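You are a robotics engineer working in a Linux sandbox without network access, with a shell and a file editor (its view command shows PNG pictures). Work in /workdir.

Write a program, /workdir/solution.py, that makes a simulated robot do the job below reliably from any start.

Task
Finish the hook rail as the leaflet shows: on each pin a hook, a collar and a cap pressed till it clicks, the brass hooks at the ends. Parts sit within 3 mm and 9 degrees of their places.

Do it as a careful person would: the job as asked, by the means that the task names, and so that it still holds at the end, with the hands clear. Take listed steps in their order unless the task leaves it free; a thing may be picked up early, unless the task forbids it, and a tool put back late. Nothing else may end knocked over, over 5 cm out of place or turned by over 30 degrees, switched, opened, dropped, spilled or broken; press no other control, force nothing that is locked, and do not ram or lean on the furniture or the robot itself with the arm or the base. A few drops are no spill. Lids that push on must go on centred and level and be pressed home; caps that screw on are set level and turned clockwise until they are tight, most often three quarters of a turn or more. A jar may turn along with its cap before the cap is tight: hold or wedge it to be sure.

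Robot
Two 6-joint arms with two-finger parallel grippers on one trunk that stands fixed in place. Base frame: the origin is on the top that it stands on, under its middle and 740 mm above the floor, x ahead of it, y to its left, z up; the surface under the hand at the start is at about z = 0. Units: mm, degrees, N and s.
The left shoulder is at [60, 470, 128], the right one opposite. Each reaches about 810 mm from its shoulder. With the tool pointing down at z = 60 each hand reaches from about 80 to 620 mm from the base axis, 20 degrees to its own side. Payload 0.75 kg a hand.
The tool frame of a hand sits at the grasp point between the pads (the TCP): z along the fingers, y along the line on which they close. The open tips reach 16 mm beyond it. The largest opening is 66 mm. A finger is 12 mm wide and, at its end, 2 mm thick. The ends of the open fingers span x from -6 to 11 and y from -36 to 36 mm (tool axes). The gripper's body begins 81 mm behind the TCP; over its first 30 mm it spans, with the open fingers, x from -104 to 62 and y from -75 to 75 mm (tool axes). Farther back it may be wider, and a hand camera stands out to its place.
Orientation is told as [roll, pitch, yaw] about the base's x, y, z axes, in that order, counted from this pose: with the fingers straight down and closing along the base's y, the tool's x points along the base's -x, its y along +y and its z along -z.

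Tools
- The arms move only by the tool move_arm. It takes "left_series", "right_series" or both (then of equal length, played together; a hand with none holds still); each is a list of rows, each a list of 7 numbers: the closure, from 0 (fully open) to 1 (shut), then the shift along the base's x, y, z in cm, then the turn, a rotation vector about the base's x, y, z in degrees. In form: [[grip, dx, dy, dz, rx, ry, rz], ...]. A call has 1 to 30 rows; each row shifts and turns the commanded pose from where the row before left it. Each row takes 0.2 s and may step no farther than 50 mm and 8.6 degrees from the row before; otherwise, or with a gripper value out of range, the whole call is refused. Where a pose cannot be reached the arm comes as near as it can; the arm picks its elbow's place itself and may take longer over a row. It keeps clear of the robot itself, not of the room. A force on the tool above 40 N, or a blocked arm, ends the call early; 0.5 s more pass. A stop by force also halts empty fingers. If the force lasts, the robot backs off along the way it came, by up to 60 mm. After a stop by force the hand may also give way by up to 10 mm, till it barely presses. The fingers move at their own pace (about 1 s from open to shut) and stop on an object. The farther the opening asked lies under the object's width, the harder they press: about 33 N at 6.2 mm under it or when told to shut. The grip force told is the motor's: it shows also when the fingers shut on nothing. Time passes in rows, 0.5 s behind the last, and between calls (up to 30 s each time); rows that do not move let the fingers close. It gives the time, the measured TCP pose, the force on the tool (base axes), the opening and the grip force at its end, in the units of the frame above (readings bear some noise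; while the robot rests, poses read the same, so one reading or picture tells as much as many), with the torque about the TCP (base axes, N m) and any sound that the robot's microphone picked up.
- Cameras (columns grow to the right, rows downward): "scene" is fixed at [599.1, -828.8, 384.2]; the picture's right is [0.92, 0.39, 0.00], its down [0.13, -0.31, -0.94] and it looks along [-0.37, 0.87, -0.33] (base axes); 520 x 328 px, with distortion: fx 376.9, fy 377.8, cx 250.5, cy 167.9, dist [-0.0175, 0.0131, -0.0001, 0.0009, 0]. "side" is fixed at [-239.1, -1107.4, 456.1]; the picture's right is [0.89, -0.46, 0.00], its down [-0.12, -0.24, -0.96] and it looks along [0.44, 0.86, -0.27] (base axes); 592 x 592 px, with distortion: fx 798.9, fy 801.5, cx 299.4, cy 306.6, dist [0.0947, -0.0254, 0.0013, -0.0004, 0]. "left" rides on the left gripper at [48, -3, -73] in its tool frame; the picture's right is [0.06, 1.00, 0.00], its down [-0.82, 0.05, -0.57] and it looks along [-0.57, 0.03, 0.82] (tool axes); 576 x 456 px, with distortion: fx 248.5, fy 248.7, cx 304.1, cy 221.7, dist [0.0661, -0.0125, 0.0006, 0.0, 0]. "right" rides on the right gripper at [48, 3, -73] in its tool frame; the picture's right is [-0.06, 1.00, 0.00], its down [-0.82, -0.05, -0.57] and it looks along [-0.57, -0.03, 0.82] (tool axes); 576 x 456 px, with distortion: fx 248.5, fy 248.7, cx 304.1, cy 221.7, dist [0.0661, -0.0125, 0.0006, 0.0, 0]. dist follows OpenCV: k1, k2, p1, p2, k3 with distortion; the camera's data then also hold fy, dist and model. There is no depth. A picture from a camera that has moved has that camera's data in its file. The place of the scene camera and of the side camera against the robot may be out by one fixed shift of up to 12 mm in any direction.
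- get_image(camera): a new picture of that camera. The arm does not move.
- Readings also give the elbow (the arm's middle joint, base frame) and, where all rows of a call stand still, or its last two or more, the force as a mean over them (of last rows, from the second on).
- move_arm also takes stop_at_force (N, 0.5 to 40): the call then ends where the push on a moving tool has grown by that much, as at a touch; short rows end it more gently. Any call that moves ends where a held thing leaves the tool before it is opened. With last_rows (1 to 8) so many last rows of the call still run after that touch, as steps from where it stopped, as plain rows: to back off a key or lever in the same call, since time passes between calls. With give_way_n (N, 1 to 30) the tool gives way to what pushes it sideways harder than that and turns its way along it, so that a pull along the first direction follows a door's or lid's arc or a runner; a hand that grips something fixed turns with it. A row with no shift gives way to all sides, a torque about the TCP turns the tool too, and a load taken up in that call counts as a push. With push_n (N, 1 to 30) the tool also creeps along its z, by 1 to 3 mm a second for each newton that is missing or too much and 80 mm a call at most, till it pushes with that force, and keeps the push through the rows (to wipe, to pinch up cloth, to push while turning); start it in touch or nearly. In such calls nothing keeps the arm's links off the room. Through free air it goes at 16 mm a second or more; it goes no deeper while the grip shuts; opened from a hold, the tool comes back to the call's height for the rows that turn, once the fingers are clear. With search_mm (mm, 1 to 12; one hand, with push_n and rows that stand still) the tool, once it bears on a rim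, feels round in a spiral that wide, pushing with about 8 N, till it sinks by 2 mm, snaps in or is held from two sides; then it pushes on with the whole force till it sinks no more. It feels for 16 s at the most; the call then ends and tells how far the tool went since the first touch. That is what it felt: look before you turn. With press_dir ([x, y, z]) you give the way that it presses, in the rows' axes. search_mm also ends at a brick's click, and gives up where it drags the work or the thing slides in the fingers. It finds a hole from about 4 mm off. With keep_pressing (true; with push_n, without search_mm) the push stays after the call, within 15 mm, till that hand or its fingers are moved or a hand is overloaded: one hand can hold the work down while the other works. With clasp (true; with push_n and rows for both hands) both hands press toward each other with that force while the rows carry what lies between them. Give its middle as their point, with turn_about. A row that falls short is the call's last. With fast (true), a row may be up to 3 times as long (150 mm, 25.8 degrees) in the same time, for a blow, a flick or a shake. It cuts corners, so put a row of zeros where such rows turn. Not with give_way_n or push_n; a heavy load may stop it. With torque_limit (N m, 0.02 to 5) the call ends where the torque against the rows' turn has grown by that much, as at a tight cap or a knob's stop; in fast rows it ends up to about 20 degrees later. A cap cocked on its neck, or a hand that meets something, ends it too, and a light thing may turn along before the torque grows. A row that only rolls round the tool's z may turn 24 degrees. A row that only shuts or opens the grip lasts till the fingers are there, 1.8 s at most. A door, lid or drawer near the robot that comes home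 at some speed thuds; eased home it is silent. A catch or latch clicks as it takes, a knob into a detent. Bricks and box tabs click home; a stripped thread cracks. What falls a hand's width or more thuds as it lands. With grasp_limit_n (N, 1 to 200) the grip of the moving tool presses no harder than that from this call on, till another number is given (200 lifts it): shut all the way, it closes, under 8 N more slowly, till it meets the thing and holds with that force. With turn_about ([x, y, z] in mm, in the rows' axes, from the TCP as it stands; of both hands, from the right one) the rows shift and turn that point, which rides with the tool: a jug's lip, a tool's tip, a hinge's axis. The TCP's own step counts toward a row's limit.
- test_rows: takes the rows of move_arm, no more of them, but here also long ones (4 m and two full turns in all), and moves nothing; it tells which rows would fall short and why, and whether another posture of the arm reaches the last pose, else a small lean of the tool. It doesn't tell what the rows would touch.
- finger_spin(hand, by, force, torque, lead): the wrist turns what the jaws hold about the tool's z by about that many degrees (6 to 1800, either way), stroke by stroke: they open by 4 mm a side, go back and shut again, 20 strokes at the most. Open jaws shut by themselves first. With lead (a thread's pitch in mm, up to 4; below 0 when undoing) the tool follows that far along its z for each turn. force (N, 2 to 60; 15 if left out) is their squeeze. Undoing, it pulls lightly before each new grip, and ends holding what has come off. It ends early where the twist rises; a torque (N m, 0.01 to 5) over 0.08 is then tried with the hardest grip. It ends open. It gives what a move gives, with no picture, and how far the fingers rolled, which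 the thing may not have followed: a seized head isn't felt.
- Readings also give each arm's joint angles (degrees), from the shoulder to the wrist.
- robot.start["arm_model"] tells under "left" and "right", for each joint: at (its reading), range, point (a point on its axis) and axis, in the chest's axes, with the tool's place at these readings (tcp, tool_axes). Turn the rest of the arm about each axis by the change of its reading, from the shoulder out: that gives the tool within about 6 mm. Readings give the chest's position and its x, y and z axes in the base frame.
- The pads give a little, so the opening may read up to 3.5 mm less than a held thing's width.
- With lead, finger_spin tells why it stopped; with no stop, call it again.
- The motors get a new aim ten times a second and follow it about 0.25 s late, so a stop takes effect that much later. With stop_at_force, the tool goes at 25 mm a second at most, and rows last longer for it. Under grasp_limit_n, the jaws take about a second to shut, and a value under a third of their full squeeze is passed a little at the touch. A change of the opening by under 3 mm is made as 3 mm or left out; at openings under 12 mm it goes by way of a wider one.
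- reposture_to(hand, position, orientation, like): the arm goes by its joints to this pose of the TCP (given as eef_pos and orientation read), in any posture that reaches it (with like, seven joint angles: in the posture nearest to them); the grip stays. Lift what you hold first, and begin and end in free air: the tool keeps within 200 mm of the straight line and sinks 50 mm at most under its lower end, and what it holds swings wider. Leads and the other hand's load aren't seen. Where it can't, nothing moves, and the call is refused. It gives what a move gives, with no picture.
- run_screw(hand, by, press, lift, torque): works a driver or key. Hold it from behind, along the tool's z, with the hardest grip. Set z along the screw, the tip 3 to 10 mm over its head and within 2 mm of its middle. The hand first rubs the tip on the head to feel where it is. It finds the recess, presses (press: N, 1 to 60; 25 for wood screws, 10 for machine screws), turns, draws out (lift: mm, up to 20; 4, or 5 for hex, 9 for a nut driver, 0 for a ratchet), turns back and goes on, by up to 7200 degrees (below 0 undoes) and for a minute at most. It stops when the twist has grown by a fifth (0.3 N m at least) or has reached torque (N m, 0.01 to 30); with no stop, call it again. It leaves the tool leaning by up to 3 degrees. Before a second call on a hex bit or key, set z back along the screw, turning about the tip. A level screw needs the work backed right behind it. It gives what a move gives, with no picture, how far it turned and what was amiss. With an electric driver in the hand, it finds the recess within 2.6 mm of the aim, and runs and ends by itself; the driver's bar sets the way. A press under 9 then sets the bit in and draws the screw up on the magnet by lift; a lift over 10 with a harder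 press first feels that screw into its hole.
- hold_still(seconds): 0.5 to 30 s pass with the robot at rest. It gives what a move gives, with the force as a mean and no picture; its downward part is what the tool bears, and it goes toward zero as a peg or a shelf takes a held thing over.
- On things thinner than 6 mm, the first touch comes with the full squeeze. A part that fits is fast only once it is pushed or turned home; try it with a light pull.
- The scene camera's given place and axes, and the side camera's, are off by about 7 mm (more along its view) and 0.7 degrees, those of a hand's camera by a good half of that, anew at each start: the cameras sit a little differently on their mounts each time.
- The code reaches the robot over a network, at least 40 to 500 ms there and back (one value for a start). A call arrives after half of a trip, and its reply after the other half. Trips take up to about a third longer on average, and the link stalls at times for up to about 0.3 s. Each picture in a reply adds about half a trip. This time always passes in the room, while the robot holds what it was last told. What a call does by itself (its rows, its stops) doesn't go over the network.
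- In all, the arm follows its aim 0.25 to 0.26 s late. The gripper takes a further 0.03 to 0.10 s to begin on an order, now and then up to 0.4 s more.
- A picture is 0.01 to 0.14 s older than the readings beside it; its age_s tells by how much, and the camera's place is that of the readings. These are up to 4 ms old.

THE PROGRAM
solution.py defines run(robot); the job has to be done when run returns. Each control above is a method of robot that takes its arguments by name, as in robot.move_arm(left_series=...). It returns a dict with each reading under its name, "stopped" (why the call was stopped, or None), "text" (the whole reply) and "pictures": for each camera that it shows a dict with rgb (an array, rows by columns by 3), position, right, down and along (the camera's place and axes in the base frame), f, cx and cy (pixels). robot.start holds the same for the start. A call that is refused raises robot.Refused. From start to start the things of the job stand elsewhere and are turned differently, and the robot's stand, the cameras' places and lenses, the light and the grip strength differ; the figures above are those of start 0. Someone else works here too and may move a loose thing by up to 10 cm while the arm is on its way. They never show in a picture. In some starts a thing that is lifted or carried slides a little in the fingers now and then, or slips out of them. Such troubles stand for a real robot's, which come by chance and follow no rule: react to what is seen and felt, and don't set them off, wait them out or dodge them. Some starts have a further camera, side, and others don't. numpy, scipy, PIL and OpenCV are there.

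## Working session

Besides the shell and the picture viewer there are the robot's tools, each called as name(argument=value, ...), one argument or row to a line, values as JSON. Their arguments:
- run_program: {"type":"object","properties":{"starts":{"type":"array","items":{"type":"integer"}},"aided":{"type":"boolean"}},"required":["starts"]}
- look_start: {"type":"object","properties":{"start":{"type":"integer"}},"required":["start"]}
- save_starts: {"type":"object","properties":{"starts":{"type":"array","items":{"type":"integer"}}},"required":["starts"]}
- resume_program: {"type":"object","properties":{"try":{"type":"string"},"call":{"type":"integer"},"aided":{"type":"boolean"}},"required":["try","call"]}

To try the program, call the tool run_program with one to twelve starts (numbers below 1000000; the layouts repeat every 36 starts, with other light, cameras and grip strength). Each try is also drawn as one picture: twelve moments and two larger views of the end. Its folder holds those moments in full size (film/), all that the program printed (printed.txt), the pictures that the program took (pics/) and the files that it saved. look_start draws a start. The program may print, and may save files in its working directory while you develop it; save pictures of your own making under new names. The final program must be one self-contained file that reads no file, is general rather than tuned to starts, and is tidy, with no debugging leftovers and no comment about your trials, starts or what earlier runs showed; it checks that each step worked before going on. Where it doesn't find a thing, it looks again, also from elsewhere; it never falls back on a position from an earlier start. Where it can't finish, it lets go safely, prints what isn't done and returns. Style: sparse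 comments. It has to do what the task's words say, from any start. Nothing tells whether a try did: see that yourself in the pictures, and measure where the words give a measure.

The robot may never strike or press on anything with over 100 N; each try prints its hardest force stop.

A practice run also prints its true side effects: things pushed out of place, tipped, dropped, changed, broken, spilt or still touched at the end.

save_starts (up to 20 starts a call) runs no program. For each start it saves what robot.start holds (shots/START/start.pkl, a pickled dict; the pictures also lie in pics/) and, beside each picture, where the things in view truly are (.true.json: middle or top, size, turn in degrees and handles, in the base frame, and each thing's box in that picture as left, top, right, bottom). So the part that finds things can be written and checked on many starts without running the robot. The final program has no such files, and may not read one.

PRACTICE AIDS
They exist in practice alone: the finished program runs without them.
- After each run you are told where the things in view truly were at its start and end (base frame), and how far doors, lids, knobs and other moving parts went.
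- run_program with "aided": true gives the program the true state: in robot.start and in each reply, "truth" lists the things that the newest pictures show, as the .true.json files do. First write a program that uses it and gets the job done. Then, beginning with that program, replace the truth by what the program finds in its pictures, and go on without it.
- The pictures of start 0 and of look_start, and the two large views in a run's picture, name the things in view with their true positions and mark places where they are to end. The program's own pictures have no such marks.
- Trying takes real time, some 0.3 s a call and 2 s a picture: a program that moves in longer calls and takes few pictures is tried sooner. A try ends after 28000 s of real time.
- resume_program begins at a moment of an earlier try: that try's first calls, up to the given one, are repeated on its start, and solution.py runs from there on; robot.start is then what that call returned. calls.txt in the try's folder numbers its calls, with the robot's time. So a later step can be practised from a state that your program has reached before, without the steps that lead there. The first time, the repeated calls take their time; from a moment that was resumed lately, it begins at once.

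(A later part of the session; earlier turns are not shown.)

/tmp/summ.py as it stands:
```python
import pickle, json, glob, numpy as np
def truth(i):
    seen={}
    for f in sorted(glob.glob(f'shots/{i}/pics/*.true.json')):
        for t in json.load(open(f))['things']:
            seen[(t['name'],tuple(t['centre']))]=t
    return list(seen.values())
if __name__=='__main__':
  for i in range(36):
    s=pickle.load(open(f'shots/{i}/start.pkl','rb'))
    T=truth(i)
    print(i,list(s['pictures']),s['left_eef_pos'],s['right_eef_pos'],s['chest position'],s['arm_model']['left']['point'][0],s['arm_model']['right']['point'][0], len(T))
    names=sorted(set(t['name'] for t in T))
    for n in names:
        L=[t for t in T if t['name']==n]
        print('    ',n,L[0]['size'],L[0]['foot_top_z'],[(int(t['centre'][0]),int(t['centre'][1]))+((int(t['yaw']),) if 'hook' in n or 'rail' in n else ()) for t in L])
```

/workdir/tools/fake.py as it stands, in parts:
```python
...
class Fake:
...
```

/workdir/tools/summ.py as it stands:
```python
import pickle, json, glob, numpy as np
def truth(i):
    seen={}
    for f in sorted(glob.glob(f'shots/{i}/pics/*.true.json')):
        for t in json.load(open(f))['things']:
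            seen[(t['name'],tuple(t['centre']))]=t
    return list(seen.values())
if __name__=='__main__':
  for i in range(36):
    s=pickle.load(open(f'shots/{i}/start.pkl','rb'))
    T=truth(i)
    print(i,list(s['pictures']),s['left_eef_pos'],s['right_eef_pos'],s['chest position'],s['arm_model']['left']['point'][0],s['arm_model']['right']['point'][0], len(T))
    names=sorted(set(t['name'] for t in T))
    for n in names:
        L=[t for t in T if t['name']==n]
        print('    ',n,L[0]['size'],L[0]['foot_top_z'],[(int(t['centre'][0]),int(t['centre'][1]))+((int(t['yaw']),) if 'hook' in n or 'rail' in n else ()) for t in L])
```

```bash
cd /workdir; cat src/a_geometry.py src/b_calibration.py
```

```text
import cv2
import numpy as np
from scipy import ndimage as ndi
from scipy.linalg import block_diag
from scipy.spatial.transform import Rotation

UP = np.array([0.0, 0.0, 1.0])
DOWN = np.diag([-1.0, 1.0, -1.0])


def turn(vector):
    return cv2.Rodrigues(np.asarray(vector, float))[0]


def turn_vector(matrix):
    return Rotation.from_matrix(matrix).as_rotvec()


def about(axis, angle):
    c, s = np.cos(angle), np.sin(angle)
    i, j = (axis + 1) % 3, (axis + 2) % 3
    m = np.eye(3)
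    m[i, i], m[j, j], m[j, i], m[i, j] = c, c, s, -s
    return m


def unit(v):
    v = np.asarray(v, float)
    return v / np.maximum(np.linalg.norm(v, axis=-1, keepdims=True), 1e-9)


def wrap(angle):
    return (angle + np.pi) % (2 * np.pi) - np.pi


class Pose:
    def __init__(self, p=(0, 0, 0), R=None):
        self.p = np.array(p, float)
        self.R = np.eye(3) if R is None else R

    def __matmul__(self, other):
        return Pose(self.p + self.R @ other.p, self.R @ other.R)

    def __call__(self, points):
        return np.asarray(points, float) @ self.R.T + self.p

    def inv(self):
        return Pose(-self.R.T @ self.p, self.R.T)

    def shifted(self, shift):
        return Pose(self.p + shift, self.R)

    def nudged(self, x):
        return Pose(self.p + x[:3], turn(x[3:6]) @ self.R)

    def minus(self, other):
        return np.r_[self.p - other.p, turn_vector(self.R @ other.R.T)]


def hand_down(p, yaw=0.0):
    return Pose(p, about(2, yaw) @ DOWN)


class Chain:
    """Kinematics of one arm; angles in radians, right-handed, zero when it points up."""
    UPPER = np.array([59.5, 0.0, 300.0])
    FORE, HAND = 300.0, 199.75
    AXES = (2, 1, 1, 2, 1, 2)
    LOW = np.radians([-170, -95, 26, -150, 12, -171])
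    HIGH = np.radians([170, 68, 170, 150, 121, 171])

    def __init__(self, shoulder):
        self.shoulder = np.array(shoulder, float)

    def frames(self, q):
        R, p, points, axes = np.eye(3), self.shoulder, [], []
        for j, axis in enumerate(self.AXES):
            points.append(p)
            axes.append(R[:, axis])
            R = R @ about(axis, q[j])
            if j == 1:
                p = p + R @ self.UPPER
            elif j == 2:
                p = p + R[:, 2] * self.FORE
        return np.array(points), np.array(axes), Pose(p + R[:, 2] * self.HAND, R)

    def forward(self, q):
        return self.frames(q)[2]

    def jacobian(self, q):
        points, axes, tool = self.frames(q)
        return np.vstack([np.cross(axes, tool.p - points).T, axes.T])

    def weights(self, q):
        points, axes, tool = self.frames(q)
        masses = ((1.3, (points[1] + points[2]) / 2), (1.2, (points[2] + points[4]) / 2),
                  (1.0, tool([0, 0, -100])))
        moments = np.zeros(6)
        for (mass, centre), last in zip(masses, (2, 3, 5)):
            arms = np.cross(centre - points[:last], -UP)
            moments[:last] += mass * 0.00981 * (arms * axes[:last]).sum(1)
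        return moments

    def inverse(self, pose):
        w = pose.p - pose.R[:, 2] * self.HAND - self.shoulder
        radius, upper = np.hypot(w[0], w[1]), np.linalg.norm(self.UPPER)
        kink = np.arctan2(self.UPPER[0], self.UPPER[2])
        cosine = (w @ w - upper ** 2 - self.FORE ** 2) / (2 * upper * self.FORE)
        bend = np.arccos(np.clip(cosine, -1, 1))
        q0 = np.arctan2(w[1], w[0])
        q1 = (np.arctan2(radius, w[2]) - kink
              - np.arctan2(self.FORE * np.sin(bend), upper + self.FORE * np.cos(bend)))
        m = (about(2, q0) @ about(1, q1 + bend + kink)).T @ pose.R
        return np.array([q0, q1, bend + kink, np.arctan2(m[1, 2], m[0, 2]),
                         np.arccos(np.clip(m[2, 2], -1, 1)), np.arctan2(m[2, 1], -m[2, 0])])

    def margin(self, q):
        return np.degrees(min((q - self.LOW).min(), (self.HIGH - q).min()))


def sample(image, pixels):
    pixels = np.asarray(pixels, np.float32)
    flat = pixels.reshape(-1, 2)
    values = ndi.map_coordinates(image, [flat[:, 1], flat[:, 0]], order=1, mode="nearest")
    return values.reshape(pixels.shape[:-1])


def blur(image, sigma):
    return cv2.GaussianBlur(image, (0, 0), sigma)


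def disc(size):
    return cv2.getStructuringElement(cv2.MORPH_ELLIPSE, (size, size))


def slopes(function, x, steps):
    y = function(x)
    return y, np.array([(function(x + s * e) - y) / s for s, e in zip(steps, np.eye(len(x)))]).T


def fit(misses, x0, information, steps, start=None, rounds=6):
    """Robust Gauss-Newton with a Gaussian prior; misses are in units of their noise."""
    x = x0.copy() if start is None else start.copy()
    for k in range(rounds):
        r, J = slopes(misses, x, steps)
        w = 1 / (1 + (r / 2) ** 2) if k or start is not None else np.ones(len(r))
        normal = information + J.T @ (J * w[:, None])
        step = np.linalg.solve(normal, information @ (x0 - x) - J.T @ (w * r))
        x += step
        if step @ normal @ step < 0.01 and k:
            break
    return x, normal


class View:
    """One picture of a hand camera; pose is where that camera is believed to have been."""

    def __init__(self, picture, side, q, gap):
        self.side, self.q, self.gap = side, q, gap
        self.rgb = blur(picture["rgb"].astype(np.float32), 0.5)
        self.focal = np.array([picture["f"], picture.get("fy", picture["f"])])
        self.centre = np.array([picture["cx"], picture["cy"]])
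        self.dist = np.array(picture.get("dist", np.zeros(5)), float)
        self.size = np.array(self.rgb.shape[1::-1])
        self.light = self.rgb.mean(2)
        R, G, B = self.rgb.transpose(2, 0, 1)
        self.red = (R - G) / (R + G + 20)
        self.warm = (R - B) / (R + B + 20)
        self.yellow = (G - B) / (G + B + 20)
        self.bright = np.log(self.light + 10)
        self.maps = {}
        self.pose = self.mount = self.hidden = None

    def project(self, points, pose=None):
        pose = pose or self.pose
        local = (np.asarray(points, float) - pose.p) @ pose.R
        xy = local[..., :2] / np.maximum(local[..., 2:], 1.0)
        r2 = np.minimum((xy ** 2).sum(-1, keepdims=True), 3.0)
        k1, k2, p1, p2, k3 = self.dist
        shear = 2 * xy[..., :1] * xy[..., 1:] * [p1, p2] + (r2 + 2 * xy ** 2) * [p2, p1]
        return (xy * (1 + r2 * (k1 + r2 * (k2 + r2 * k3))) + shear) * self.focal + self.centre

    def rays(self, pixels):
        pixels = np.asarray(pixels, float)
        seen = (pixels - self.centre) / self.focal
        xy = seen.copy()
        for _ in range(6):
            ray = np.concatenate([xy, np.ones_like(xy[..., :1])], -1)
            xy = xy + seen - (self.project(ray * 100, Pose()) - self.centre) / self.focal
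        return unit(ray) @ self.pose.R.T

    def on_level(self, pixels, z):
        rays = self.rays(pixels)
        return self.pose.p + rays * ((z - self.pose.p[2]) / np.minimum(rays[..., 2:], -0.05))

    def shows(self, pixels):
        return ((pixels > 3) & (pixels < self.size - 4)).all(-1) & (sample(self.hidden, pixels) == 0)

    def normals(self, points, along, outward, pose=None):
        pixels = self.project(points, pose)
        across = unit(self.project(points + along, pose) - pixels)[:, ::-1] * [-1, 1]
        facing = ((self.project(points + outward, pose) - pixels) * across).sum(1)
        return pixels, across * np.sign(facing)[:, None]

    def steps(self, image, pixels, normals, reach, behind=False):
        """Places of a step in the image along each normal, with the levels before and after."""
        s = np.arange(-reach - 3, reach + 3.01, 0.25)
        line = pixels[:, None] + normals[:, None] * s[:, None]
        profile = sample(image, line)
        inner, outer = profile[:, :6].mean(1), profile[:, -6:].mean(1)
        share = (profile - outer[:, None]) / (inner - outer + 1e-6)[:, None]
        offset = s[0] - 0.125 + 0.25 * np.clip(1.6 * share - 0.3, 0, 1).sum(1)
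        clean = (np.abs(share - (s < offset[:, None])) * (np.abs(s - offset[:, None]) > 2.5)).max(1)
        usable = (behind | self.shows(line).all(1)) & (clean < 0.4)
        return pixels + normals * offset[:, None], inner, outer, usable


class Calibration:
    """Kalman filter over each arm's joint offsets, flex and camera mount, and the rail's place."""
    ARM = np.r_[np.radians([1.0, 1.0, 1.0, 2.0, 2.0, 3.5, 0.05, 0.05]), 3.0, 3.0, 2.0,
                [3.5] * 3, np.radians([0.5] * 3)]
    SHAKE = np.r_[0.15, 0.15, 0.25, np.radians([0.05] * 3)]

    def __init__(self, chains):
        self.chains = chains
        n = len(self.ARM)
        self.slots = {"left": np.arange(n), "right": np.arange(n, 2 * n)}
        self.x = np.zeros(2 * n + 3)
        self.P = np.diag(np.r_[self.ARM, self.ARM, 30.0, 30.0, 0.1] ** 2)

    def own(self, side, x=None):
        return (self.x if x is None else x)[self.slots[side]]

    def bias(self, side, q, x=None):
        own = self.own(side, x)
        return own[:6] + np.r_[0, own[6:8], 0, 0, 0] * self.chains[side].weights(q)

    def tool(self, side, q, x=None):
        return self.chains[side].forward(q + self.bias(side, q, x)).shifted(self.own(side, x)[8:11])

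    def joints(self, side, pose):
        q = self.chains[side].inverse(pose.shifted(-self.own(side)[8:11]))
        return q - self.bias(side, q - self.bias(side, q))

    def mount(self, side, x=None):
        sign = 1 if side == "left" else -1
        nominal = Pose([47.7, -2.85 * sign, -72.7], about(2, np.pi / 2 - 0.06 * sign) @ about(0, -0.6119))
        return nominal.nudged(self.own(side, x)[11:])

    def rail(self, x=None):
        x = self.x if x is None else x
        return Pose([x[-3], x[-2], RAIL_TOP], about(2, x[-1]))

    def place(self, view):
        view.mount = self.mount(view.side)
        view.pose = self.tool(view.side, view.q) @ view.mount
        hide_fingers(view)

    def state(self, view):
        """The part of the state that bears on a view, with that view's own small error added."""
        used = np.r_[self.slots[view.side], -3, -2, -1]
        x0 = np.r_[self.x[used], np.zeros(6)]
        P = block_diag(self.P[np.ix_(used, used)], np.diag(self.SHAKE ** 2))

        def poses(y):
            x = self.x.copy()
            x[used] = y[:-6]
            mount = self.mount(view.side, x)
            return (self.tool(view.side, view.q, x) @ mount).nudged(y[-6:]), mount, self.rail(x)
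        return used, x0, P, poses

    def update(self, view, gather, reaches):
        """gather(camera, mount, rail, reach) measures and returns the misses as a function."""
        used, x0, P, poses = self.state(view)
        steps, y = 1e-3 * np.r_[self.ARM, 1, 1, 0.01, self.SHAKE], None
        for reach in reaches:
            misses = gather(*poses(x0 if y is None else y), reach)
            if misses is None:
                return False
            y, normal = fit(lambda z: misses(*poses(z)), x0, np.linalg.inv(P), steps, y)
        gain = self.P[:, used] @ np.linalg.inv(P[:-6, :-6])
        self.x = self.x + gain @ (y - x0)[:-6]
        self.P = self.P + gain @ (np.linalg.inv(normal) - P)[:-6, :-6] @ gain.T
        self.P = (self.P + self.P.T) / 2
        view.pose, view.mount, _ = poses(y)
        return True

    def apparent(self, views, point, spread):
        """Joint covariance of the poses at which a thing at this point appears in the views."""
        rows = []
        for view in views:
            seen = view.pose.inv() @ Pose(point)
            A = slopes(lambda x: (self.tool(view.side, view.q, x) @ self.mount(view.side, x) @ seen)
                       .minus(Pose(point)), self.x, np.full(len(self.x), 1e-5))[1]
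            rows.append(A)
        A, n = np.vstack(rows), len(views)
        return (A @ self.P @ A.T + np.kron(np.ones((n, n)), np.diag(spread ** 2))
                + np.kron(np.eye(n), np.diag((2 * self.SHAKE) ** 2)))
```

```bash
cd /workdir; cat src/c_rail.py src/d_shapes.py
```

```text
BOARD_TOP, RAIL_TOP = 18.0, 34.0
RAIL_HALF = np.array([23.37, 189.5])
PINS = np.array([[13.3, 80.35 * k, 20.0] for k in range(-2, 3)])
STUDS = PINS + [-20.1, 0, -14.7]


def red_patch(view):
    """Middle, turn and size of the largest red patch, taken to lie at the rail's height."""
    mask = ((view.red > 0.2) & (view.rgb[..., 0] > 40)).astype(np.uint8)
    labels, count = ndi.label(cv2.morphologyEx(mask, cv2.MORPH_OPEN, disc(7)))
    best = None
    for k in range(1, count + 1):
        pixels = np.argwhere(labels == k)[::3, ::-1]
        points = view.on_level(pixels, RAIL_TOP)[:, :2]
        middle, size, angle = cv2.minAreaRect(points.astype(np.float32))
        if size[0] > size[1]:
            size, angle = size[::-1], angle + 90
        if 35 < size[0] < 65 and size[1] > 120 and (best is None or size[1] > best[2]):
            best = np.array(middle), wrap(np.radians(2 * angle)) / 2, size[1]
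    return best


def pin_heads(view):
    """Centres of small grey spots on the red rail."""
    mask = ((view.red > 0.2) & (view.rgb[..., 0] > 40)).astype(np.uint8)
    near = cv2.dilate(cv2.morphologyEx(mask, cv2.MORPH_OPEN, np.ones((9, 9))), np.ones((17, 17)))
    dip = cv2.morphologyEx(view.warm, cv2.MORPH_BLACKHAT, disc(21))
    labels, _ = ndi.label((dip > 0.12) & (near > 0) & (view.rgb[..., 1] > 35))
    found = []
    for k, (rows, cols) in enumerate(ndi.find_objects(labels), 1):
        box = np.s_[rows.start - 3:rows.stop + 3, cols.start - 3:cols.stop + 3]
        corners = np.array([[cols.start, rows.start], [cols.stop, rows.stop]])
        if np.ptp(corners, axis=0).max() > 24 or not view.shows(corners).all():
            continue
        spot, warm = labels[box] == k, view.warm[box]
        low = np.percentile(warm[spot], 15)
        high = np.percentile(warm[~ndi.binary_dilation(spot, iterations=2)], 30)
        if spot.sum() >= 6 and high - low > 0.12:
            weight = np.clip((0.7 - (warm - low) / (high - low)) / 0.45, 0, 1) * ndi.binary_dilation(spot)
            found.append(corners[0] - 3 + ndi.center_of_mass(weight)[::-1])
    return np.array(found).reshape(-1, 2)


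def pair_up(expected, H, P, spots, noise=0.6):
    """Most likely pairing of expected pixels (slopes H, state covariance P) with spots."""
    def grow(pair):
        mean, C = expected.ravel().copy(), H @ P @ H.T
        pairs, score = [], 0.0
        while True:
            blocks = np.array([C[2 * i:2 * i + 2, 2 * i:2 * i + 2] for i in range(len(expected))])
            blocks += noise ** 2 * np.eye(2)
            d = spots[None] - mean.reshape(-1, 1, 2)
            far = np.einsum("isa,iab,isb->is", d, np.linalg.inv(blocks), d)
            gains = np.where(far < 16, 8 - far / 2 - np.log(np.linalg.det(blocks))[:, None] / 2, -99)
            for i, s in pairs:
                gains[i], gains[:, s] = -99, -99
            i, s = pair if not pairs else np.unravel_index(gains.argmax(), gains.shape)
            if gains[i, s] < (0 if pairs else -9):
                return score, pairs
            pairs.append((i, s))
            score += gains[i, s]
            gain = C[:, 2 * i:2 * i + 2] @ np.linalg.inv(blocks[i])
            mean, C = mean + gain @ d[i, s], C - gain @ C[2 * i:2 * i + 2]
    seeds = np.argwhere(np.linalg.norm(expected[:, None] - spots, axis=2) < 70)
    return max([(0.0, [])] + [grow(tuple(seed)) for seed in seeds])[1]


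def rail_edges(view, camera, rail, reach):
    """Points on the rail's outline: places on the rail, pixels and normals."""
    found = []
    for sign in (1, -1):
        outward = np.array([sign, 0.0, 0.0])
        local = outward * RAIL_HALF[0] + np.outer(np.arange(-180, 181, 6.0), [0, 1, 0])
        points = rail(local)
        if (camera.p - points[0]) @ rail.R @ outward > -3:
            continue
        pixels, normals = view.normals(points, rail.R[:, 1], rail.R @ outward, camera)
        edge, inner, outer, usable = view.steps(view.red, pixels, normals, reach)
        usable &= (inner > 0.22) & (outer < inner - 0.12) & ((points - camera.p) @ camera.R[:, 2] > 30)
        usable &= sample(view.rgb[..., 0], edge + 3 * normals) > 45
        found.append(np.c_[local, edge, normals][usable])
    return np.vstack(found + [np.zeros((0, 7))])


def sight_rail(calibration, view, marks):
    """Refines the calibration by the rail's marks and edges; gives the marks that were seen."""
    _, x0, P, poses = calibration.state(view)

    def pixels(y):
        camera, _, rail = poses(y)
        return view.project(rail(marks), camera).ravel()
    expected, H = slopes(pixels, x0, 1e-2 * np.sqrt(np.diag(P)))
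    spots = pin_heads(view)
    pairs = np.array(pair_up(expected.reshape(-1, 2), H, P, spots), int).reshape(-1, 2)
    seen, spots = marks[pairs[:, 0]], spots[pairs[:, 1]]
    unsure = np.sqrt(np.median(np.diag(H @ P @ H.T))) if len(marks) else 0.0
    if len(seen) < 3 and unsure > 4:
        return pairs[:0, 0]

    def gather(camera, mount, rail, reach):
        edges = rail_edges(view, camera, rail, reach) if reach else np.zeros((0, 7))
        noise = max(0.6, 0.2 * np.sqrt(len(edges)))

        def misses(camera, mount, rail):
            across = ((view.project(rail(edges[:, :3]), camera) - edges[:, 3:5]) * edges[:, 5:]).sum(1)
            return np.r_[(view.project(rail(seen), camera) - spots).ravel() / 0.35, across / noise]
        return misses
    calibration.update(view, gather, (0, 4, 2))
    return pairs[:, 0]


FINGER = np.array([[15.5, 17.5, -20], [8.14, 2, 16], [8.14, 0, 16], [-1.61, 0, 16], [-14.5, 3.6, -20]])


def finger_outline(gap, sign):
    return (FINGER + [0, gap / 2, 0]) * [1, sign, 1]


def hide_fingers(view):
    mask = np.zeros(view.light.shape, np.uint8)
    for sign in (1, -1):
        a, b, c, d, e = finger_outline(view.gap, sign)
        rim = [b + (a - b) * t for t in (1.25, 1, 0.5, 0)] + [c] + [d + (e - d) * t for t in (0, 0.5, 1, 2)]
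        pixels = view.project(rim, view.mount)
        side = 4 * view.size[0] * sign
        corners = [[pixels[-1, 0], 2 * view.size[1]], [side, 2 * view.size[1]], [side, pixels[0, 1]]]
        cv2.fillPoly(mask, [np.round(np.r_[pixels, corners]).astype(np.int32)], 1)
    mask[int(0.8 * view.size[1]):] = 1
    view.hidden = cv2.dilate(mask, disc(7))


def sight_fingers(calibration, view):
    """Refines the camera's mount by the outline of the fingers."""
    points, along, outward = [], [], []
    for sign in (1, -1):
        a, b, c, d, e = finger_outline(view.gap, sign)
        for first, last, out in ((b, a, [1, 0, 0.5]), (c, d, [0, -sign, 0]), (d, e, [0, -sign, 0])):
            for t in np.linspace(0.2, 0.75, 6):
                points.append(first + t * (last - first))
                along.append(unit(last - first))
                outward.append(out)
    points, along, outward = np.array(points), np.array(along), np.array(outward)

    def gather(camera, mount, rail, reach):
        pixels, normals = view.normals(points, along, outward, mount)
        edge, inner, outer, usable = view.steps(view.light, pixels, normals, reach, behind=True)
        usable &= (inner < 60) & (outer > 1.6 * inner + 10)
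        if usable.sum() < 20:
            return None
        return lambda camera, mount, rail: ((view.project(points, mount) - edge) * normals).sum(1)[usable] / 0.7
    return calibration.update(view, gather, (8, 3, 2))


def resample(nodes, spacing, lengths=None):
    """Evenly spaced points on a polyline, and the stretch that each lies on."""
    if lengths is None:
        lengths = np.linalg.norm(np.diff(nodes, axis=0), axis=1)
    run = np.r_[0, np.cumsum(lengths)]
    count = max(int(run[-1] / spacing), 8)
    at = (np.arange(count) + 0.5) * run[-1] / count
    points = np.array([np.interp(at, run, column) for column in nodes.T]).T
    return points, np.searchsorted(run, at) - 1


def scale_at(view, point):
    return view.focal[0] / max((point - view.pose.p) @ view.pose.R[:, 2], 30.0)


class Hook:
    """A wire loop. Its origin lies under the middle of the eye; the foot runs along -x."""
    FOOT = [[3.8, 0], [3.3, 1.9], [1.9, 3.3], [0, 3.8], [-2, 3.35], [-6.45, 2.2], [-12, 4.23], [-30, 4.23]]
    WIRE = 2.2

    def __init__(self, name, arm, colour):
        self.name, self.colour = name, colour
        half = np.r_[np.c_[self.FOOT, np.full(len(self.FOOT), self.WIRE / 2)], arm]
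        self.shape(half)

    def shape(self, half):
        self.half = half
        self.nodes = np.r_[half, half[-2::-1] * [1, -1, 1]]
        self.points, stretch = resample(self.nodes, 2.2)
        self.tangents = unit(np.diff(self.nodes, axis=0))[stretch]
        self.middle = (self.points.min(0) + self.points.max(0)) / 2

    def wires(self, view, scale):
        size = 2 * max(int(3.5 * scale), 3) + 1
        if (self.colour, size) not in view.maps:
            image = view.yellow if self.colour == "brass" else -view.warm
            image = cv2.morphologyEx(blur(image, 0.5), cv2.MORPH_TOPHAT, disc(size))
            view.maps[self.colour, size] = blur(image, size / 11) / 0.08
        return view.maps[self.colour, size]

    def traces(self, view, pose, offsets):
        """Model points, their normals in the picture and the evidence along those normals."""
        scale = scale_at(view, pose(self.middle))
        pixels = view.project(pose(self.points))
        along = view.project(pose(self.points + self.tangents)) - pixels
        normals = unit(along)[:, ::-1] * [-1, 1]
        lines = pixels[:, None] + normals[:, None] * offsets[:, None]
        clear = (np.linalg.norm(along, axis=1) > 0.35 * scale) & view.shows(pixels)
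        return self.points[clear], lines[clear], sample(self.wires(view, scale), lines[clear])


class Round:
    """A body of revolution about z, given by radii and heights, with its base at the origin."""

    def __init__(self, name, profile):
        self.name = name
        self.points = np.vstack([self.ring(r, z) for r, z in profile])
        self.height = profile[-1][1]
        self.middle = np.array([0, 0, self.height / 2])

    @staticmethod
    def ring(radius, z):
        angles = np.arange(36) * np.pi / 18
        return np.c_[radius * np.cos(angles), radius * np.sin(angles), np.full(36, z)]

    def outline(self, view, pose, cloud, offsets):
        pixels = view.project(pose(cloud))
        hull = cv2.convexHull(pixels.astype(np.float32), returnPoints=False).ravel()
        hull = np.r_[hull, hull[0]]
        sides = np.diff(pixels[hull], axis=0)
        lengths = np.linalg.norm(sides, axis=1) + 1e-6
        points, stretch = resample(cloud[hull], 1.3 * scale_at(view, pose.p), lengths)
        normals = unit(sides)[stretch][:, ::-1] * [1, -1]
        pixels = view.project(pose(points))
        clear = view.shows(pixels)
        lines = (pixels[:, None] + normals[:, None] * offsets[:, None])[clear]

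        def rise(image):
            return sample(image, lines + normals[clear, None]) - sample(image, lines - normals[clear, None])
        return points[clear], lines, rise

    def traces(self, view, pose, offsets):
        facing = unit(view.pose.p - pose(self.middle)) @ pose.R[:, 2]
        found = []
        if self.name == "collar":
            face = self.height * (facing > 0)
            cloud = self.ring(7.5, face) if abs(pose.R[2, 2]) > 0.7 else self.points
            points, lines, rise = self.outline(view, pose, cloud, offsets)
            found.append((points, lines, (rise(view.warm) + 0.15 * np.abs(rise(view.bright))) / 0.06))
            holed = abs(facing) > 0.6
        else:
            face, holed = 0.0, facing < -0.6
            points, lines, rise = self.outline(view, pose, self.points, offsets)
            found.append((points, lines, (rise(view.red) - 0.3 * rise(view.bright)) / 0.06))
        if holed:
            points, lines, rise = self.outline(view, pose, self.ring(2.5, face), offsets)
            found.append((points, lines, rise(view.bright) / 0.25))
        return [np.concatenate(column) for column in zip(*found)]


STEEL = Hook("steel hook", [[-37, 4.23, 7.8], [-36, 4.23, 19.1], [-24, 4.23, 34.4], [-22.2, 0, 37.5]], "steel")
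BRASS = Hook("brass hook", [[-36.4, 4.23, 8.7], [-35.5, 4.23, 29.1], [-23.5, 4.23, 52.3], [-21.6, 0, 55.8]], "brass")
COLLAR = Round("collar", [(7.5, 0), (7.5, 9)])
CAP = Round("cap", [(7.5, 0), (7.5, 11.5), (6.5, 13.4), (4.5, 15), (2, 15.9), (0, 16)])


def moved(shape, pose, x):
    """The pose shifted by x[:3] and turned by x[3:] about the middle of the shape."""
    R = turn(x[3:]) @ pose.R
    return Pose(pose(shape.middle) + x[:3] - R @ shape.middle, R)


def crests(shape, view, pose, reach):
    """For each model point the nearest strong evidence: pixel, normal, strength and distance."""
    offsets = np.arange(-reach - 1, reach + 1.01, 0.5)
    points, lines, evidence = shape.traces(view, pose, offsets)
    before, here, after = evidence[:, :-2], evidence[:, 1:-1], evidence[:, 2:]
    liking = np.sqrt(np.clip(here, 0, None)) * np.exp(-(offsets[1:-1] / reach) ** 2 / 2)
    best = np.where((here >= before) & (here >= after), liking, -1).argmax(1)
    a, b, c = (m[np.arange(len(best)), best] for m in (before, here, after))
    distance = offsets[best + 1] + 0.25 * np.clip((c - a) / (2 * b - a - c + 1e-9), -1, 1)
    normals = unit(lines[:, -1] - lines[:, 0])
    strength = np.clip(1.5 * b - 0.5, 0, 1) * ((b >= a) & (b >= c))
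    return points, lines[:, len(offsets) // 2] + normals * distance[:, None], normals, strength, distance


def align(shape, views, pose, covariance, reaches=(3.0, 2.0, 1.2, 0.8)):
    """Fits the pose at which the shape appears in each view; covariance ties these together.
    Gives the poses, the share of the model that each view bears out, and the prior's protest."""
    information = np.linalg.inv(covariance)
    x, steps = np.zeros((len(views), 6)), [0.01] * 3 + [1e-3] * 3
    for reach in np.repeat(reaches, 2):
        normal, pull, shares = information.copy(), -information @ x.ravel(), []
        for k, view in enumerate(views):
            scale = scale_at(view, pose(shape.middle))
            span = np.ceil(max(reach * scale, 1.5) * 2) / 2
            points, pixels, normals, strength, distance = crests(shape, view, moved(shape, pose, x[k]), span)
            r, J = slopes(lambda y: ((view.project(moved(shape, pose, y)(points)) - pixels) * normals).sum(1),
                          x[k], steps)
            w = strength / (1 + (2 * r / span) ** 2) ** 2 / 0.6 ** 2
            swell = w / (w.sum() + 1 / 0.5 ** 2)
            weighted = J * w[:, None] - np.outer(swell, w @ J)
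            block = np.s_[6 * k:6 * k + 6]
            normal[block, block] += J.T @ weighted
            pull[block] -= weighted.T @ r
            close = np.exp(-(distance / (0.6 + 0.3 * scale)) ** 2 / 2)
            shares.append((strength * close).sum() / max(len(points), 25))
        x += np.linalg.solve(normal, pull).reshape(-1, 6)
    return [moved(shape, pose, y) for y in x], np.array(shares), x.ravel() @ information @ x.ravel()
```

```bash
cd /workdir; cat src/f_arm.py /tmp/exp1.py tools/dev.py tools/fake.py tools/lib.py tools/l6.py
```

```text
class Slack:
    """Learns how far each joint's aim has to lead the joint against sag and friction.
    Per joint: sag, friction, friction under load, and local changes of sag and friction;
    then the offset between the aim as reckoned here and the robot's own."""
    PRIOR = np.radians([[0, 0.15, 0], [-0.13, 0.5, 0.08], [-0.11, 0.3, 0.08],
                        [0, 0.22, 0], [0, 0.2, 0], [0, 0.18, 0]])
    SPREAD = np.radians([[0, 0.06, 0], [0.03, 0.12, 0.02], [0.05, 0.15, 0.02],
                         [0, 0.06, 0], [0, 0.06, 0], [0, 0.06, 0]])
    LOCAL = np.radians([[0.12, 0.05], [0.2, 0.1], [0.22, 0.12], [0.12, 0.05], [0.15, 0.05], [0.15, 0.05]])
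    OFFSET = np.r_[1.5, 1.5, 4.0, np.radians([1.0, 1.0, 0.3])]

    def __init__(self, chain):
        self.chain = chain
        self.x = np.r_[self.PRIOR.ravel(), np.zeros(18)]
        self.P = np.diag(np.r_[self.SPREAD.ravel(), self.LOCAL.ravel(), self.OFFSET] ** 2)

    def terms(self, q, way):
        g, H = self.chain.weights(q), np.zeros((6, 36))
        for j in range(6):
            H[j, 3 * j:3 * j + 3] = g[j], way[j], way[j] * abs(g[j])
            H[j, 18 + 2 * j:20 + 2 * j] = 1, way[j]
        H[:, 30:] = np.linalg.pinv(self.chain.jacobian(q))
        H[:, 33:] = H[:, 33:] @ self.chain.forward(q).R
        return H

    def lead(self, q, way):
        return self.terms(q, way) @ self.x

    def forget(self, travel):
        keep = np.ones(36)
        keep[18:30] = np.repeat(np.exp(-0.03 - np.degrees(travel + 0.3 * travel.max()) / 12), 2)
        self.x *= keep
        self.P *= np.outer(keep, keep)
        self.P[18:30, 18:30] += np.diag((1 - keep[18:30] ** 2) * self.LOCAL.ravel() ** 2)

    def learn(self, q, way, lead, noise):
        H = self.terms(q, way)
        for j in np.flatnonzero(way):
            spread = H[j] @ self.P @ H[j] + noise[j] ** 2
            miss = lead[j] - H[j] @ self.x
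            gain = self.P @ H[j] / max(spread, miss ** 2 / 9)
            self.x += gain * miss
            self.P -= np.outer(gain, H[j] @ self.P)


class Arm:
    OPEN = 66.0

    def __init__(self, robot, side, calibration):
        self.robot, self.side, self.calibration = robot, side, calibration
        self.chain = calibration.chains[side]
        self.slack = Slack(self.chain)
        self.closure = 0.0
        self.take(robot.start)
        self.aim = self.read.shifted([0, 0, 8])

    def take(self, reply):
        R = Rotation.from_euler("xyz", reply[self.side + "_orientation"], degrees=True).as_matrix()
        self.read = Pose(reply[self.side + "_eef_pos"], R @ DOWN)
        self.q = self.chain.inverse(self.read)
        self.gap = reply[self.side + "_finger_gap"]
        self.reply = reply

    @property
    def pose(self):
        return self.calibration.tool(self.side, self.q)

    def joints(self, pose):
        return self.calibration.joints(self.side, pose)

    def look(self):
        view = View(self.robot.get_image(camera=self.side)["pictures"][self.side], self.side, self.q, self.gap)
        self.calibration.place(view)
        return view

    def play(self, aims, **options):
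        rows = []
        for aim in aims:
            step = aim.minus(self.aim)
            n = int(max(np.linalg.norm(step[:3]) / 48, np.degrees(np.linalg.norm(step[3:])) / 8.3)) + 1
            rows += [[self.closure, *(step[:3] / n / 10), *np.degrees(step[3:] / n)]] * n
            self.aim = aim
        for batch in np.array_split(rows, (len(rows) + 29) // 30):
            self.take(self.robot.move_arm(**{self.side + "_series": batch.tolist()}, **options))
            if self.reply["stopped"]:
                print("STOP", self.reply["text"])

    def follow(self, path, free=True):
        """Runs through the joint angles, then eases the aims back so that the joints stay put."""
        self.slack.forget(np.abs(np.diff([self.q, *path], axis=0)).sum(0))
        aims, last, way, pace = [], self.q, np.zeros(6), np.zeros(6)
        for q in path:
            moving = np.abs(q - last) > np.radians(0.02)
            way, pace = np.where(moving, np.sign(q - last), way), np.abs(q - last)
            last = np.where(moving, q, last)
            lead = self.slack.lead(q, way)
            aims.append(self.chain.forward(q + lead))
        self.play(aims + aims[-1:] * 2 + [self.chain.forward(q + self.slack.lead(q, 0 * way))])
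        if free:
            self.slack.learn(self.q, way, q + lead - self.q, np.radians(0.05) + 0.02 * pace)

    def line(self, q0, q1, step):
        a, b = self.chain.forward(q0), self.chain.forward(q1)
        swing = max(np.abs(q1 - q0)[3:].max(), np.linalg.norm(b.minus(a)[3:]))
        n = int(max(np.linalg.norm(b.p - a.p) / step, np.degrees(swing) / 7.5)) + 1
        path = []
        for t in np.arange(1, n + 1) / n:
            mixed = q0 + t * (q1 - q0)
            q = self.chain.inverse(Pose(a.p + t * (b.p - a.p), self.chain.forward(mixed).R))
            path.append(q if self.chain.margin(q) > -2 and abs(q[5] - mixed[5]) < 1 else mixed)
        return path

    def go(self, *poses, step=35.0, free=True):
        path = [self.q]
        for pose in poses:
            path += self.line(path[-1], self.joints(pose), step)
        self.follow(path[1:], free)

    def ease(self, goal, point=(0, 0, 0), joints=(1, 3, 4, 5), step=4.0, free=True):
        """Brings a point of the tool to its place in the goal with few joints, for less stick-slip."""
        q, joints = self.q.copy(), list(joints)
        weights = np.r_[1, 1, float(1 in joints), 5, 5, 50]
        for _ in range(3):
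            tool = self.calibration.tool(self.side, q)
            J = self.chain.jacobian(q + self.calibration.bias(self.side, q))
            J[:3] += np.cross(J[3:].T, tool.R @ point).T
            miss = np.r_[goal(point) - tool(point), goal.minus(tool)[3:]]
            q[joints] += np.linalg.lstsq(J[:, joints] * weights[:, None], miss * weights, rcond=None)[0]
        if np.abs(q - self.q)[5] < np.radians(0.3):
            q[5] = self.q[5]
        n = int(np.linalg.norm(goal(point) - self.pose(point)) / step) + 1
        self.follow([self.q + (q - self.q) * t / n for t in range(1, n + 1)], free)

    def trim(self, goal, point=(0, 0, 0), within=0.3, height=1.0):
        for _ in range(5):
            miss = goal(point) - self.pose(point)
            lean = np.degrees(np.linalg.norm(goal.minus(self.pose)[3:]))
            if lean > 2.0 or np.hypot(*miss[:2]) > 5:
                self.go(goal, step=8)
            elif abs(miss[2]) > height:
                self.ease(goal, point)
            elif np.hypot(*miss[:2]) > within:
                self.ease(goal, point, (3, 4, 5))
            else:
                break

    def grip(self, gap):
        self.closure = 1 - gap / self.OPEN
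        self.play([self.aim] * 2)


def run(robot):
    cal = Calibration({h: Chain(np.add(robot.start["arm_model"][h]["point"][1], [0, 0, 128])) for h in ("left", "right")})
    arms = {h: Arm(robot, h, cal) for h in cal.chains}
    T = robot.start['truth']
    rail = np.array([t for t in T if 'rail' in t['name']][0]['centre']); cal.x[-3:-1] = rail[:2]
    def say(a, tag, goal=None, point=(0, 0, 0)):
        r = a.reply
        print(tag, 't', r['time_s'], 'p', a.pose.p, 'err', None if goal is None else a.pose(point) - goal(point), 'rot', None if goal is None else np.degrees(a.pose.minus(goal)[3:]),
              'F', r[a.side + '_contact_force'], 'gap', a.gap, r[a.side + '_grip_force'], [v for k, v in r.items() if 'sound' in k])
    def tell(v, name, near):
        L = [t for t in v.truth if t['name'] == name]
        if L: t = min(L, key=lambda t: np.linalg.norm(np.array(t['centre']) - near)); print('    truth', v.n, t['centre'], t['yaw'], t['tilt'], t['foot_top_z'])
    def calibrate(a, sg):
        end = sg * max(sg * rail[1] + 160, 40); mid = sg * max(sg * rail[1] + 80, 30)
        for k, (p, yaw, gap) in enumerate((([10, end, 200], 0, 66), ([20, mid, 105], 0, 66), ([-10, end, 115], -70, 46), ([-20, end, 100], -180, 33), ([-5, mid, 105], -180, 16))):
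            a.closure = 1 - gap / 66
            a.go(hand_down([rail[0] + p[0], p[1], p[2]], np.radians(sg * yaw)))
            v = a.look(); print('cal', len(sight_rail(cal, v, np.r_[PINS, STUDS])), k > 2 and sight_fingers(cal, v))
    def pick(a, shape, name, t, grasp, yaw):
        R = about(2, np.radians(t['yaw'] + 90) if 'hook' in name else yaw + np.pi)
        P = Pose(np.r_[t['centre'][:2], t['foot_top_z'][0]] - R @ np.r_[shape.middle[:2], 0], R)
        hold = Pose(grasp, np.diag([1., -1, -1]))
        a.closure = 1 - 36 / 66
        G = P @ hold
        a.go(Pose([*a.pose.p[:2], 130], a.pose.R), Pose([*G.p[:2], 130], G.R), Pose([*G.p[:2], 110], G.R))
        v1 = a.look()
        best = max((align(shape, [v1], P.shifted([dx, dy, 0]), cal.apparent([v1], P.p, np.r_[5, 5, .3, .01, .01, .05])) for dx in (-9, -3, 3, 9) for dy in (-5, 0, 5)), key=lambda b: b[1][0])
        P = best[0][0]; print('seen', v1.n, P.p, best[1:])
        P = Pose([*P.p[:2], t['foot_top_z'][0]], about(2, np.arctan2(P.R[1, 0], P.R[0, 0])))
        G = P @ hold
        a.go(G.shifted([0, 0, 22])); say(a, 'hover', G.shifted([0, 0, 22]))
        v2 = a.look()
        ps, sh, pr = align(shape, [v1, v2], P, cal.apparent([v1, v2], P.p, np.r_[5, 5, .3, .01, .01, .05])); P = ps[1]; print('seen', v2.n, P.p, sh, pr)
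        P = Pose(P.p, about(2, np.arctan2(P.R[1, 0], P.R[0, 0])))
        G = P @ hold
        a.go(G.shifted([0, 0, 6]), step=10); say(a, 'low', G.shifted([0, 0, 6]))
        a.ease(G); say(a, 'down', G)
        a.trim(G, within=0.7); say(a, 'trim', G)
        a.grip(0); say(a, 'shut', G)
        held = a.pose.inv() @ P
        v = a.look(); tell(v, name, P.p)
        a.go(G.shifted([0, 0, 25]), step=10); say(a, 'lift', G.shifted([0, 0, 25]))
        return inhand(a, shape, name, held)[0]
    def inhand(a, shape, name, held):
        v = a.look(); tell(v, name, a.pose.p); world = v.pose; v.pose = v.mount
        ps, sh, pr = align(shape, [v], held, np.diag(np.r_[1.5, 1.5, 0.7, 0.03, 0.05, 0.03] ** 2)); v.pose = world
        print('in hand', v.n, held.p, '->', ps[0].p, np.degrees(ps[0].minus(held)[3:]), sh, pr)
        return ps[0], v
    def place(a, shape, name, held, k, seat, marks):
        def goal(z):
            R = cal.rail().R
            if 'hook' in name: return Pose(cal.rail()([*PINS[k, :2], z]), R) @ held.inv()
            R = R @ np.diag([1., -1, -1]); return Pose(cal.rail()([*PINS[k, :2], z]) - R @ held.p, R)
        G = goal(32)
        a.go(Pose([*a.pose.p[:2], 130], a.pose.R), Pose([*G.p[:2], 130], G.R), G); say(a, 'over', G, held.p)
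        held, v = inhand(a, shape, name, held)
        print('marks', sight_rail(cal, v, marks), v.pose.minus(cal.tool(a.side, v.q) @ v.mount)[:3])
        a.go(goal(24), step=8); say(a, 'near', goal(24), held.p)
        a.trim(goal(23), held.p); say(a, 'trim', goal(23), held.p)
        v = a.look(); tell(v, name, a.pose.p)
        a.ease(goal(14), held.p, free=False); say(a, 'enter', goal(14), held.p)
        v = a.look(); tell(v, name, a.pose.p)
        if a.pose(held.p)[2] - goal(14)(held.p)[2] > 3:
            a.ease(goal(4), held.p, free=False); say(a, 'harder', goal(14), held.p)
        a.go(goal(seat - 2), step=4, free=False); say(a, 'seat', goal(seat), held.p)
        v = a.look(); tell(v, name, a.pose.p)
        if shape is CAP:
            for n in (8, 15, 25):
                a.play([a.aim] * 8, push_n=n); say(a, 'push', goal(seat), held.p); print(a.reply['text'])
                v = a.look(); tell(v, name, a.pose.p)
        a.grip(30); say(a, 'open', goal(seat), held.p)
        a.go(goal(seat + 30), step=10); say(a, 'up', goal(seat + 30), held.p)
        v = a.look(); tell(v, name, a.pose.p)
        a.go(Pose([*a.pose.p[:2], 130], a.pose.R))
    L, R = arms['left'], arms['right']
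    R.go(hand_down([260, -400, 230])); calibrate(L, 1)
    hooks = [t for t in T if t['name'] == 'tall brass hook']
    steel = [t for t in T if t['name'] == 'short steel hook' and t['tilt'] == 0 and t['centre'][0] < 500]
    held = pick(L, BRASS, 'tall brass hook', min(hooks, key=lambda t: t['centre'][1]), [-36, 0, 18.5], 0)
    place(L, BRASS, 'tall brass hook', held, 4, 0, np.r_[PINS[:4], STUDS[:4]])
    held = pick(L, STEEL, 'short steel hook', steel[0], [-36, 0, 18.5], 0)
    place(L, STEEL, 'short steel hook', held, 3, 0, np.r_[PINS[:3], STUDS[:3]])
    L.go(hand_down([260, 400, 230])); calibrate(R, -1)
    near = lambda name: min([t for t in T if t['name'] == name and t['centre'][2] > 18], key=lambda t: np.hypot(t['centre'][0] - 350, t['centre'][1] + 250))
    held = pick(R, COLLAR, 'metal collar', near('metal collar'), [-3.25, 0, 18], np.radians(120))
    place(R, COLLAR, 'metal collar', held, 0, 0, np.r_[PINS[1:3], STUDS[1:3]])
    held = pick(R, CAP, 'cream dome cap', near('cream dome cap'), [-3.25, 0, 19], np.radians(120))
    place(R, CAP, 'cream dome cap', held, 0, 12, np.r_[PINS[1:3], STUDS[1:3]])


import pickle as _pickle
LOG = []
def _slim(r): return {k: v for k, v in r.items() if k not in ('pictures',)}
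_follow, _look, _play = Arm.follow, Arm.look, Arm.play
def _f(self, path, free=True):
    q0 = self.q; _follow(self, path, free)
    LOG.append(('move', self.side, dict(q0=q0, path=np.array(path), q=self.q, free=free, aim=(self.aim.p, self.aim.R), x=self.slack.x.copy(), r=_slim(self.reply))))
def _l(self):
    r = self.robot.get_image(camera=self.side); p = dict(r['pictures'][self.side])
    view = View(p, self.side, self.q, self.gap); self.calibration.place(view); del p['rgb']
    view.truth = r.get('truth'); view.n = sum(k == 'pic' for k, _, _ in LOG)
    LOG.append(('pic', self.side, dict(pic=p, q=self.q, r=_slim(self.reply), truth=view.truth, x=self.calibration.x.copy(), P=self.calibration.P.copy())))
    return view
Arm.follow, Arm.look = _f, _l
np.set_printoptions(precision=2, suppress=True, linewidth=200)
_run = run
def run(robot):
    try: _run(robot)
    finally: _pickle.dump(LOG, open('log.pkl', 'wb'))
import pickle,sys,json,glob,numpy as np
sys.path.insert(0,'/workdir/tools'); sys.path.insert(0,'/workdir')
import kin
from scipy.spatial.transform import Rotation as Rot
class Fake:
    def __init__(s,i):
        s.start=pickle.load(open(f'/workdir/shots/{i}/start.pkl','rb')); seen={}
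        for f in glob.glob(f'/workdir/shots/{i}/pics/*.true.json'):
            for t in json.load(open(f))['things']: seen[(t['name'],tuple(t['centre']))]=t
        s.start['truth']=list(seen.values()); s.P={h:list(kin.pose(s.start,h)) for h in('left','right')}; s.t=0; s.n=0; s.low=1e9
    def rep(s):
        r=dict(s.start); r['time_s']=s.t
        for h in s.P: r[h+'_eef_pos']=list(s.P[h][0]); r[h+'_orientation']=list(Rot.from_matrix(s.P[h][1]@kin.R0).as_euler('xyz',degrees=True))
        return r
    def move_arm(s,**k):
        for h in s.P:
            rows=k.get(h+'_series',[]); assert len(rows)<=30
            for r in rows:
                assert np.linalg.norm(r[1:4])<=5 and np.linalg.norm(r[4:])<=8.6
                s.P[h]=[s.P[h][0]+np.array(r[1:4])*10,Rot.from_rotvec(r[4:],degrees=True).as_matrix()@s.P[h][1]]; s.t+=0.2; s.low=min(s.low,s.P[h][0][2])
        s.t+=0.5
        return s.rep()
    def get_image(s,camera): s.n+=1; return s.rep()
import sys,glob
sys.path.insert(0,'/workdir/tools')
_src=''.join(open(f).read() for f in sorted(glob.glob('/workdir/src/*.py')))
exec(compile(_src,'/tmp/all.py','exec')); open('/tmp/all.py','w').write(_src)
from l6 import *
from mont import mont
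np.set_printoptions(precision=2,suppress=True,linewidth=200)
def chains(): return {'left':Chain([60,470,128]),'right':Chain([60,-470,128])}
def view_of(d):
    return View(dict(d['pic'],rgb=rgb(d)),d['h'],d['q'],d['r'][d['h']+'_finger_gap'])
SH={'tall brass hook':BRASS,'short steel hook':STEEL,'metal collar':COLLAR,'cream dome cap':CAP}
def draw(v,shape,pose,size=70,s=3,col=(0,0,255),im=None):
    c=v.project(pose(shape.middle)); size=int(size*scale_at(v,pose(shape.middle))); s=300/size
    M=np.array([[s,0,150-s*c[0]],[0,s,150-s*c[1]]])
    im=cv2.warpAffine(v.rgb[...,::-1].copy(),M,(300,300),flags=cv2.INTER_CUBIC)
    im=np.clip(im*(220/max(np.percentile(im,99.5),1)),0,255).astype(np.uint8)
    pts,lines,ev=shape.traces(v,pose,np.array([0.]))
    for u in lines[:,0]: cv2.circle(im,tuple(((u*s+M[:,2])*4).astype(int)),4,col,-1,cv2.LINE_AA,2)
    return im
import sys; sys.path.insert(0,'/workdir/tools'); sys.path.insert(0,'/workdir/src')
import pickle, glob, cv2, numpy as np
def load(run):
    log=pickle.load(open(run+'/log.pkl','rb'))
    files={h:[f for f in sorted(glob.glob(f'{run}/pics/*_{h}.png')) if '/000_' not in f] for h in('left','right')}
    n={'left':0,'right':0}; pics=[]
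    for k,h,d in log:
        if k=='pic':
            d['file']=files[h][n[h]]; n[h]+=1; d['h']=h; pics.append(d)
    return log,pics
def rgb(d): return cv2.imread(d['file'])[...,::-1].copy()
```

```bash
cd /tmp && cat > dry.py <<'E'
import sys; sys.path.insert(0,'/workdir/tools')
from fake import Fake
g={}
exec(compile(open('/workdir/solution.py').read(),'/workdir/solution.py','exec'),g)
f=Fake(int(sys.argv[1])); g['run'](f); print(f.t,f.n,f.low)
E
timeout 300 python dry.py 0 2>&1 | tail -30; python -c "
import sys; sys.path.insert(0,'/workdir/tools')
from summ import truth
for i in (0,1,13,22,4,7,8): print(i,[t['centre'] for t in truth(i) if 'rail' in t['name']])
" 2>&1 | tail -8
```

```text
right_joint angles: [49.2, 0.9, 0.0, 81.3, 0.1, 98.3, 49.1]
right_elbow: [102.0, -420.9, 427.0]
chest position: [0.0, 0.2, 128.1]
chest axes: [[1.0, 0.0004, 0.0], [-0.0004, 1.0, 0.0], [0.0, 0.0, 1.0]]
    truth 46 [308.0, -174.0, 26.0] 98.0 0 [18.0, 34.0]
push t 160.3999999999997 p [ 383.15 -131.15   63.67] err [ 0.2   0.18 -1.53] rot [ 0.05 -0.06 -0.  ] F [-0.5, 0.4, 0.2] gap 66.0 0.2 []
time_s: 0.0
left_eef_pos: [346.5, 76.1, 230.7]
left_orientation: [0.7, 0.5, 0.0]
left_contact_force: [0.6, 0.0, 0.0]
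left_wrist_torque: [0.03, -0.01, 0.02]
left_finger_gap: 66.0
left_grip_force: 0.1
left_joint angles: [54.0, 29.3, 0.0, 47.3, 0.0, 104.4, 53.9]
left_elbow: [177.0, 309.2, 361.1]
right_eef_pos: [294.7, -197.2, 268.5]
right_orientation: [-0.3, 0.3, 0.1]
right_contact_force: [-0.5, 0.4, 0.2]
right_wrist_torque: [0.02, 0.0, 0.0]
right_finger_gap: 66.0
right_grip_force: 0.2
right_joint angles: [49.2, 0.9, 0.0, 81.3, 0.1, 98.3, 49.1]
right_elbow: [102.0, -420.9, 427.0]
chest position: [0.0, 0.2, 128.1]
chest axes: [[1.0, 0.0004, 0.0], [-0.0004, 1.0, 0.0], [0.0, 0.0, 1.0]]
    truth 47 [308.0, -174.0, 26.0] 98.0 0 [18.0, 34.0]
open t 161.29999999999967 p [ 383.15 -131.15   63.67] err [ 0.2   0.18 -1.53] rot [ 0.05 -0.06 -0.  ] F [-0.5, 0.4, 0.2] gap 66.0 0.2 []
up t 163.1999999999996 p [ 383.19 -131.11   95.94] err [0.26 0.23 0.74] rot [ 0.08 -0.09  0.  ] F [-0.5, 0.4, 0.2] gap 66.0 0.2 []
    truth 48 [308.0, -174.0, 26.0] 98.0 0 [18.0, 34.0]
164.69999999999953 49 8.818920280853604
0 []
1 []
13 []
22 []
4 []
7 []
8 []
```

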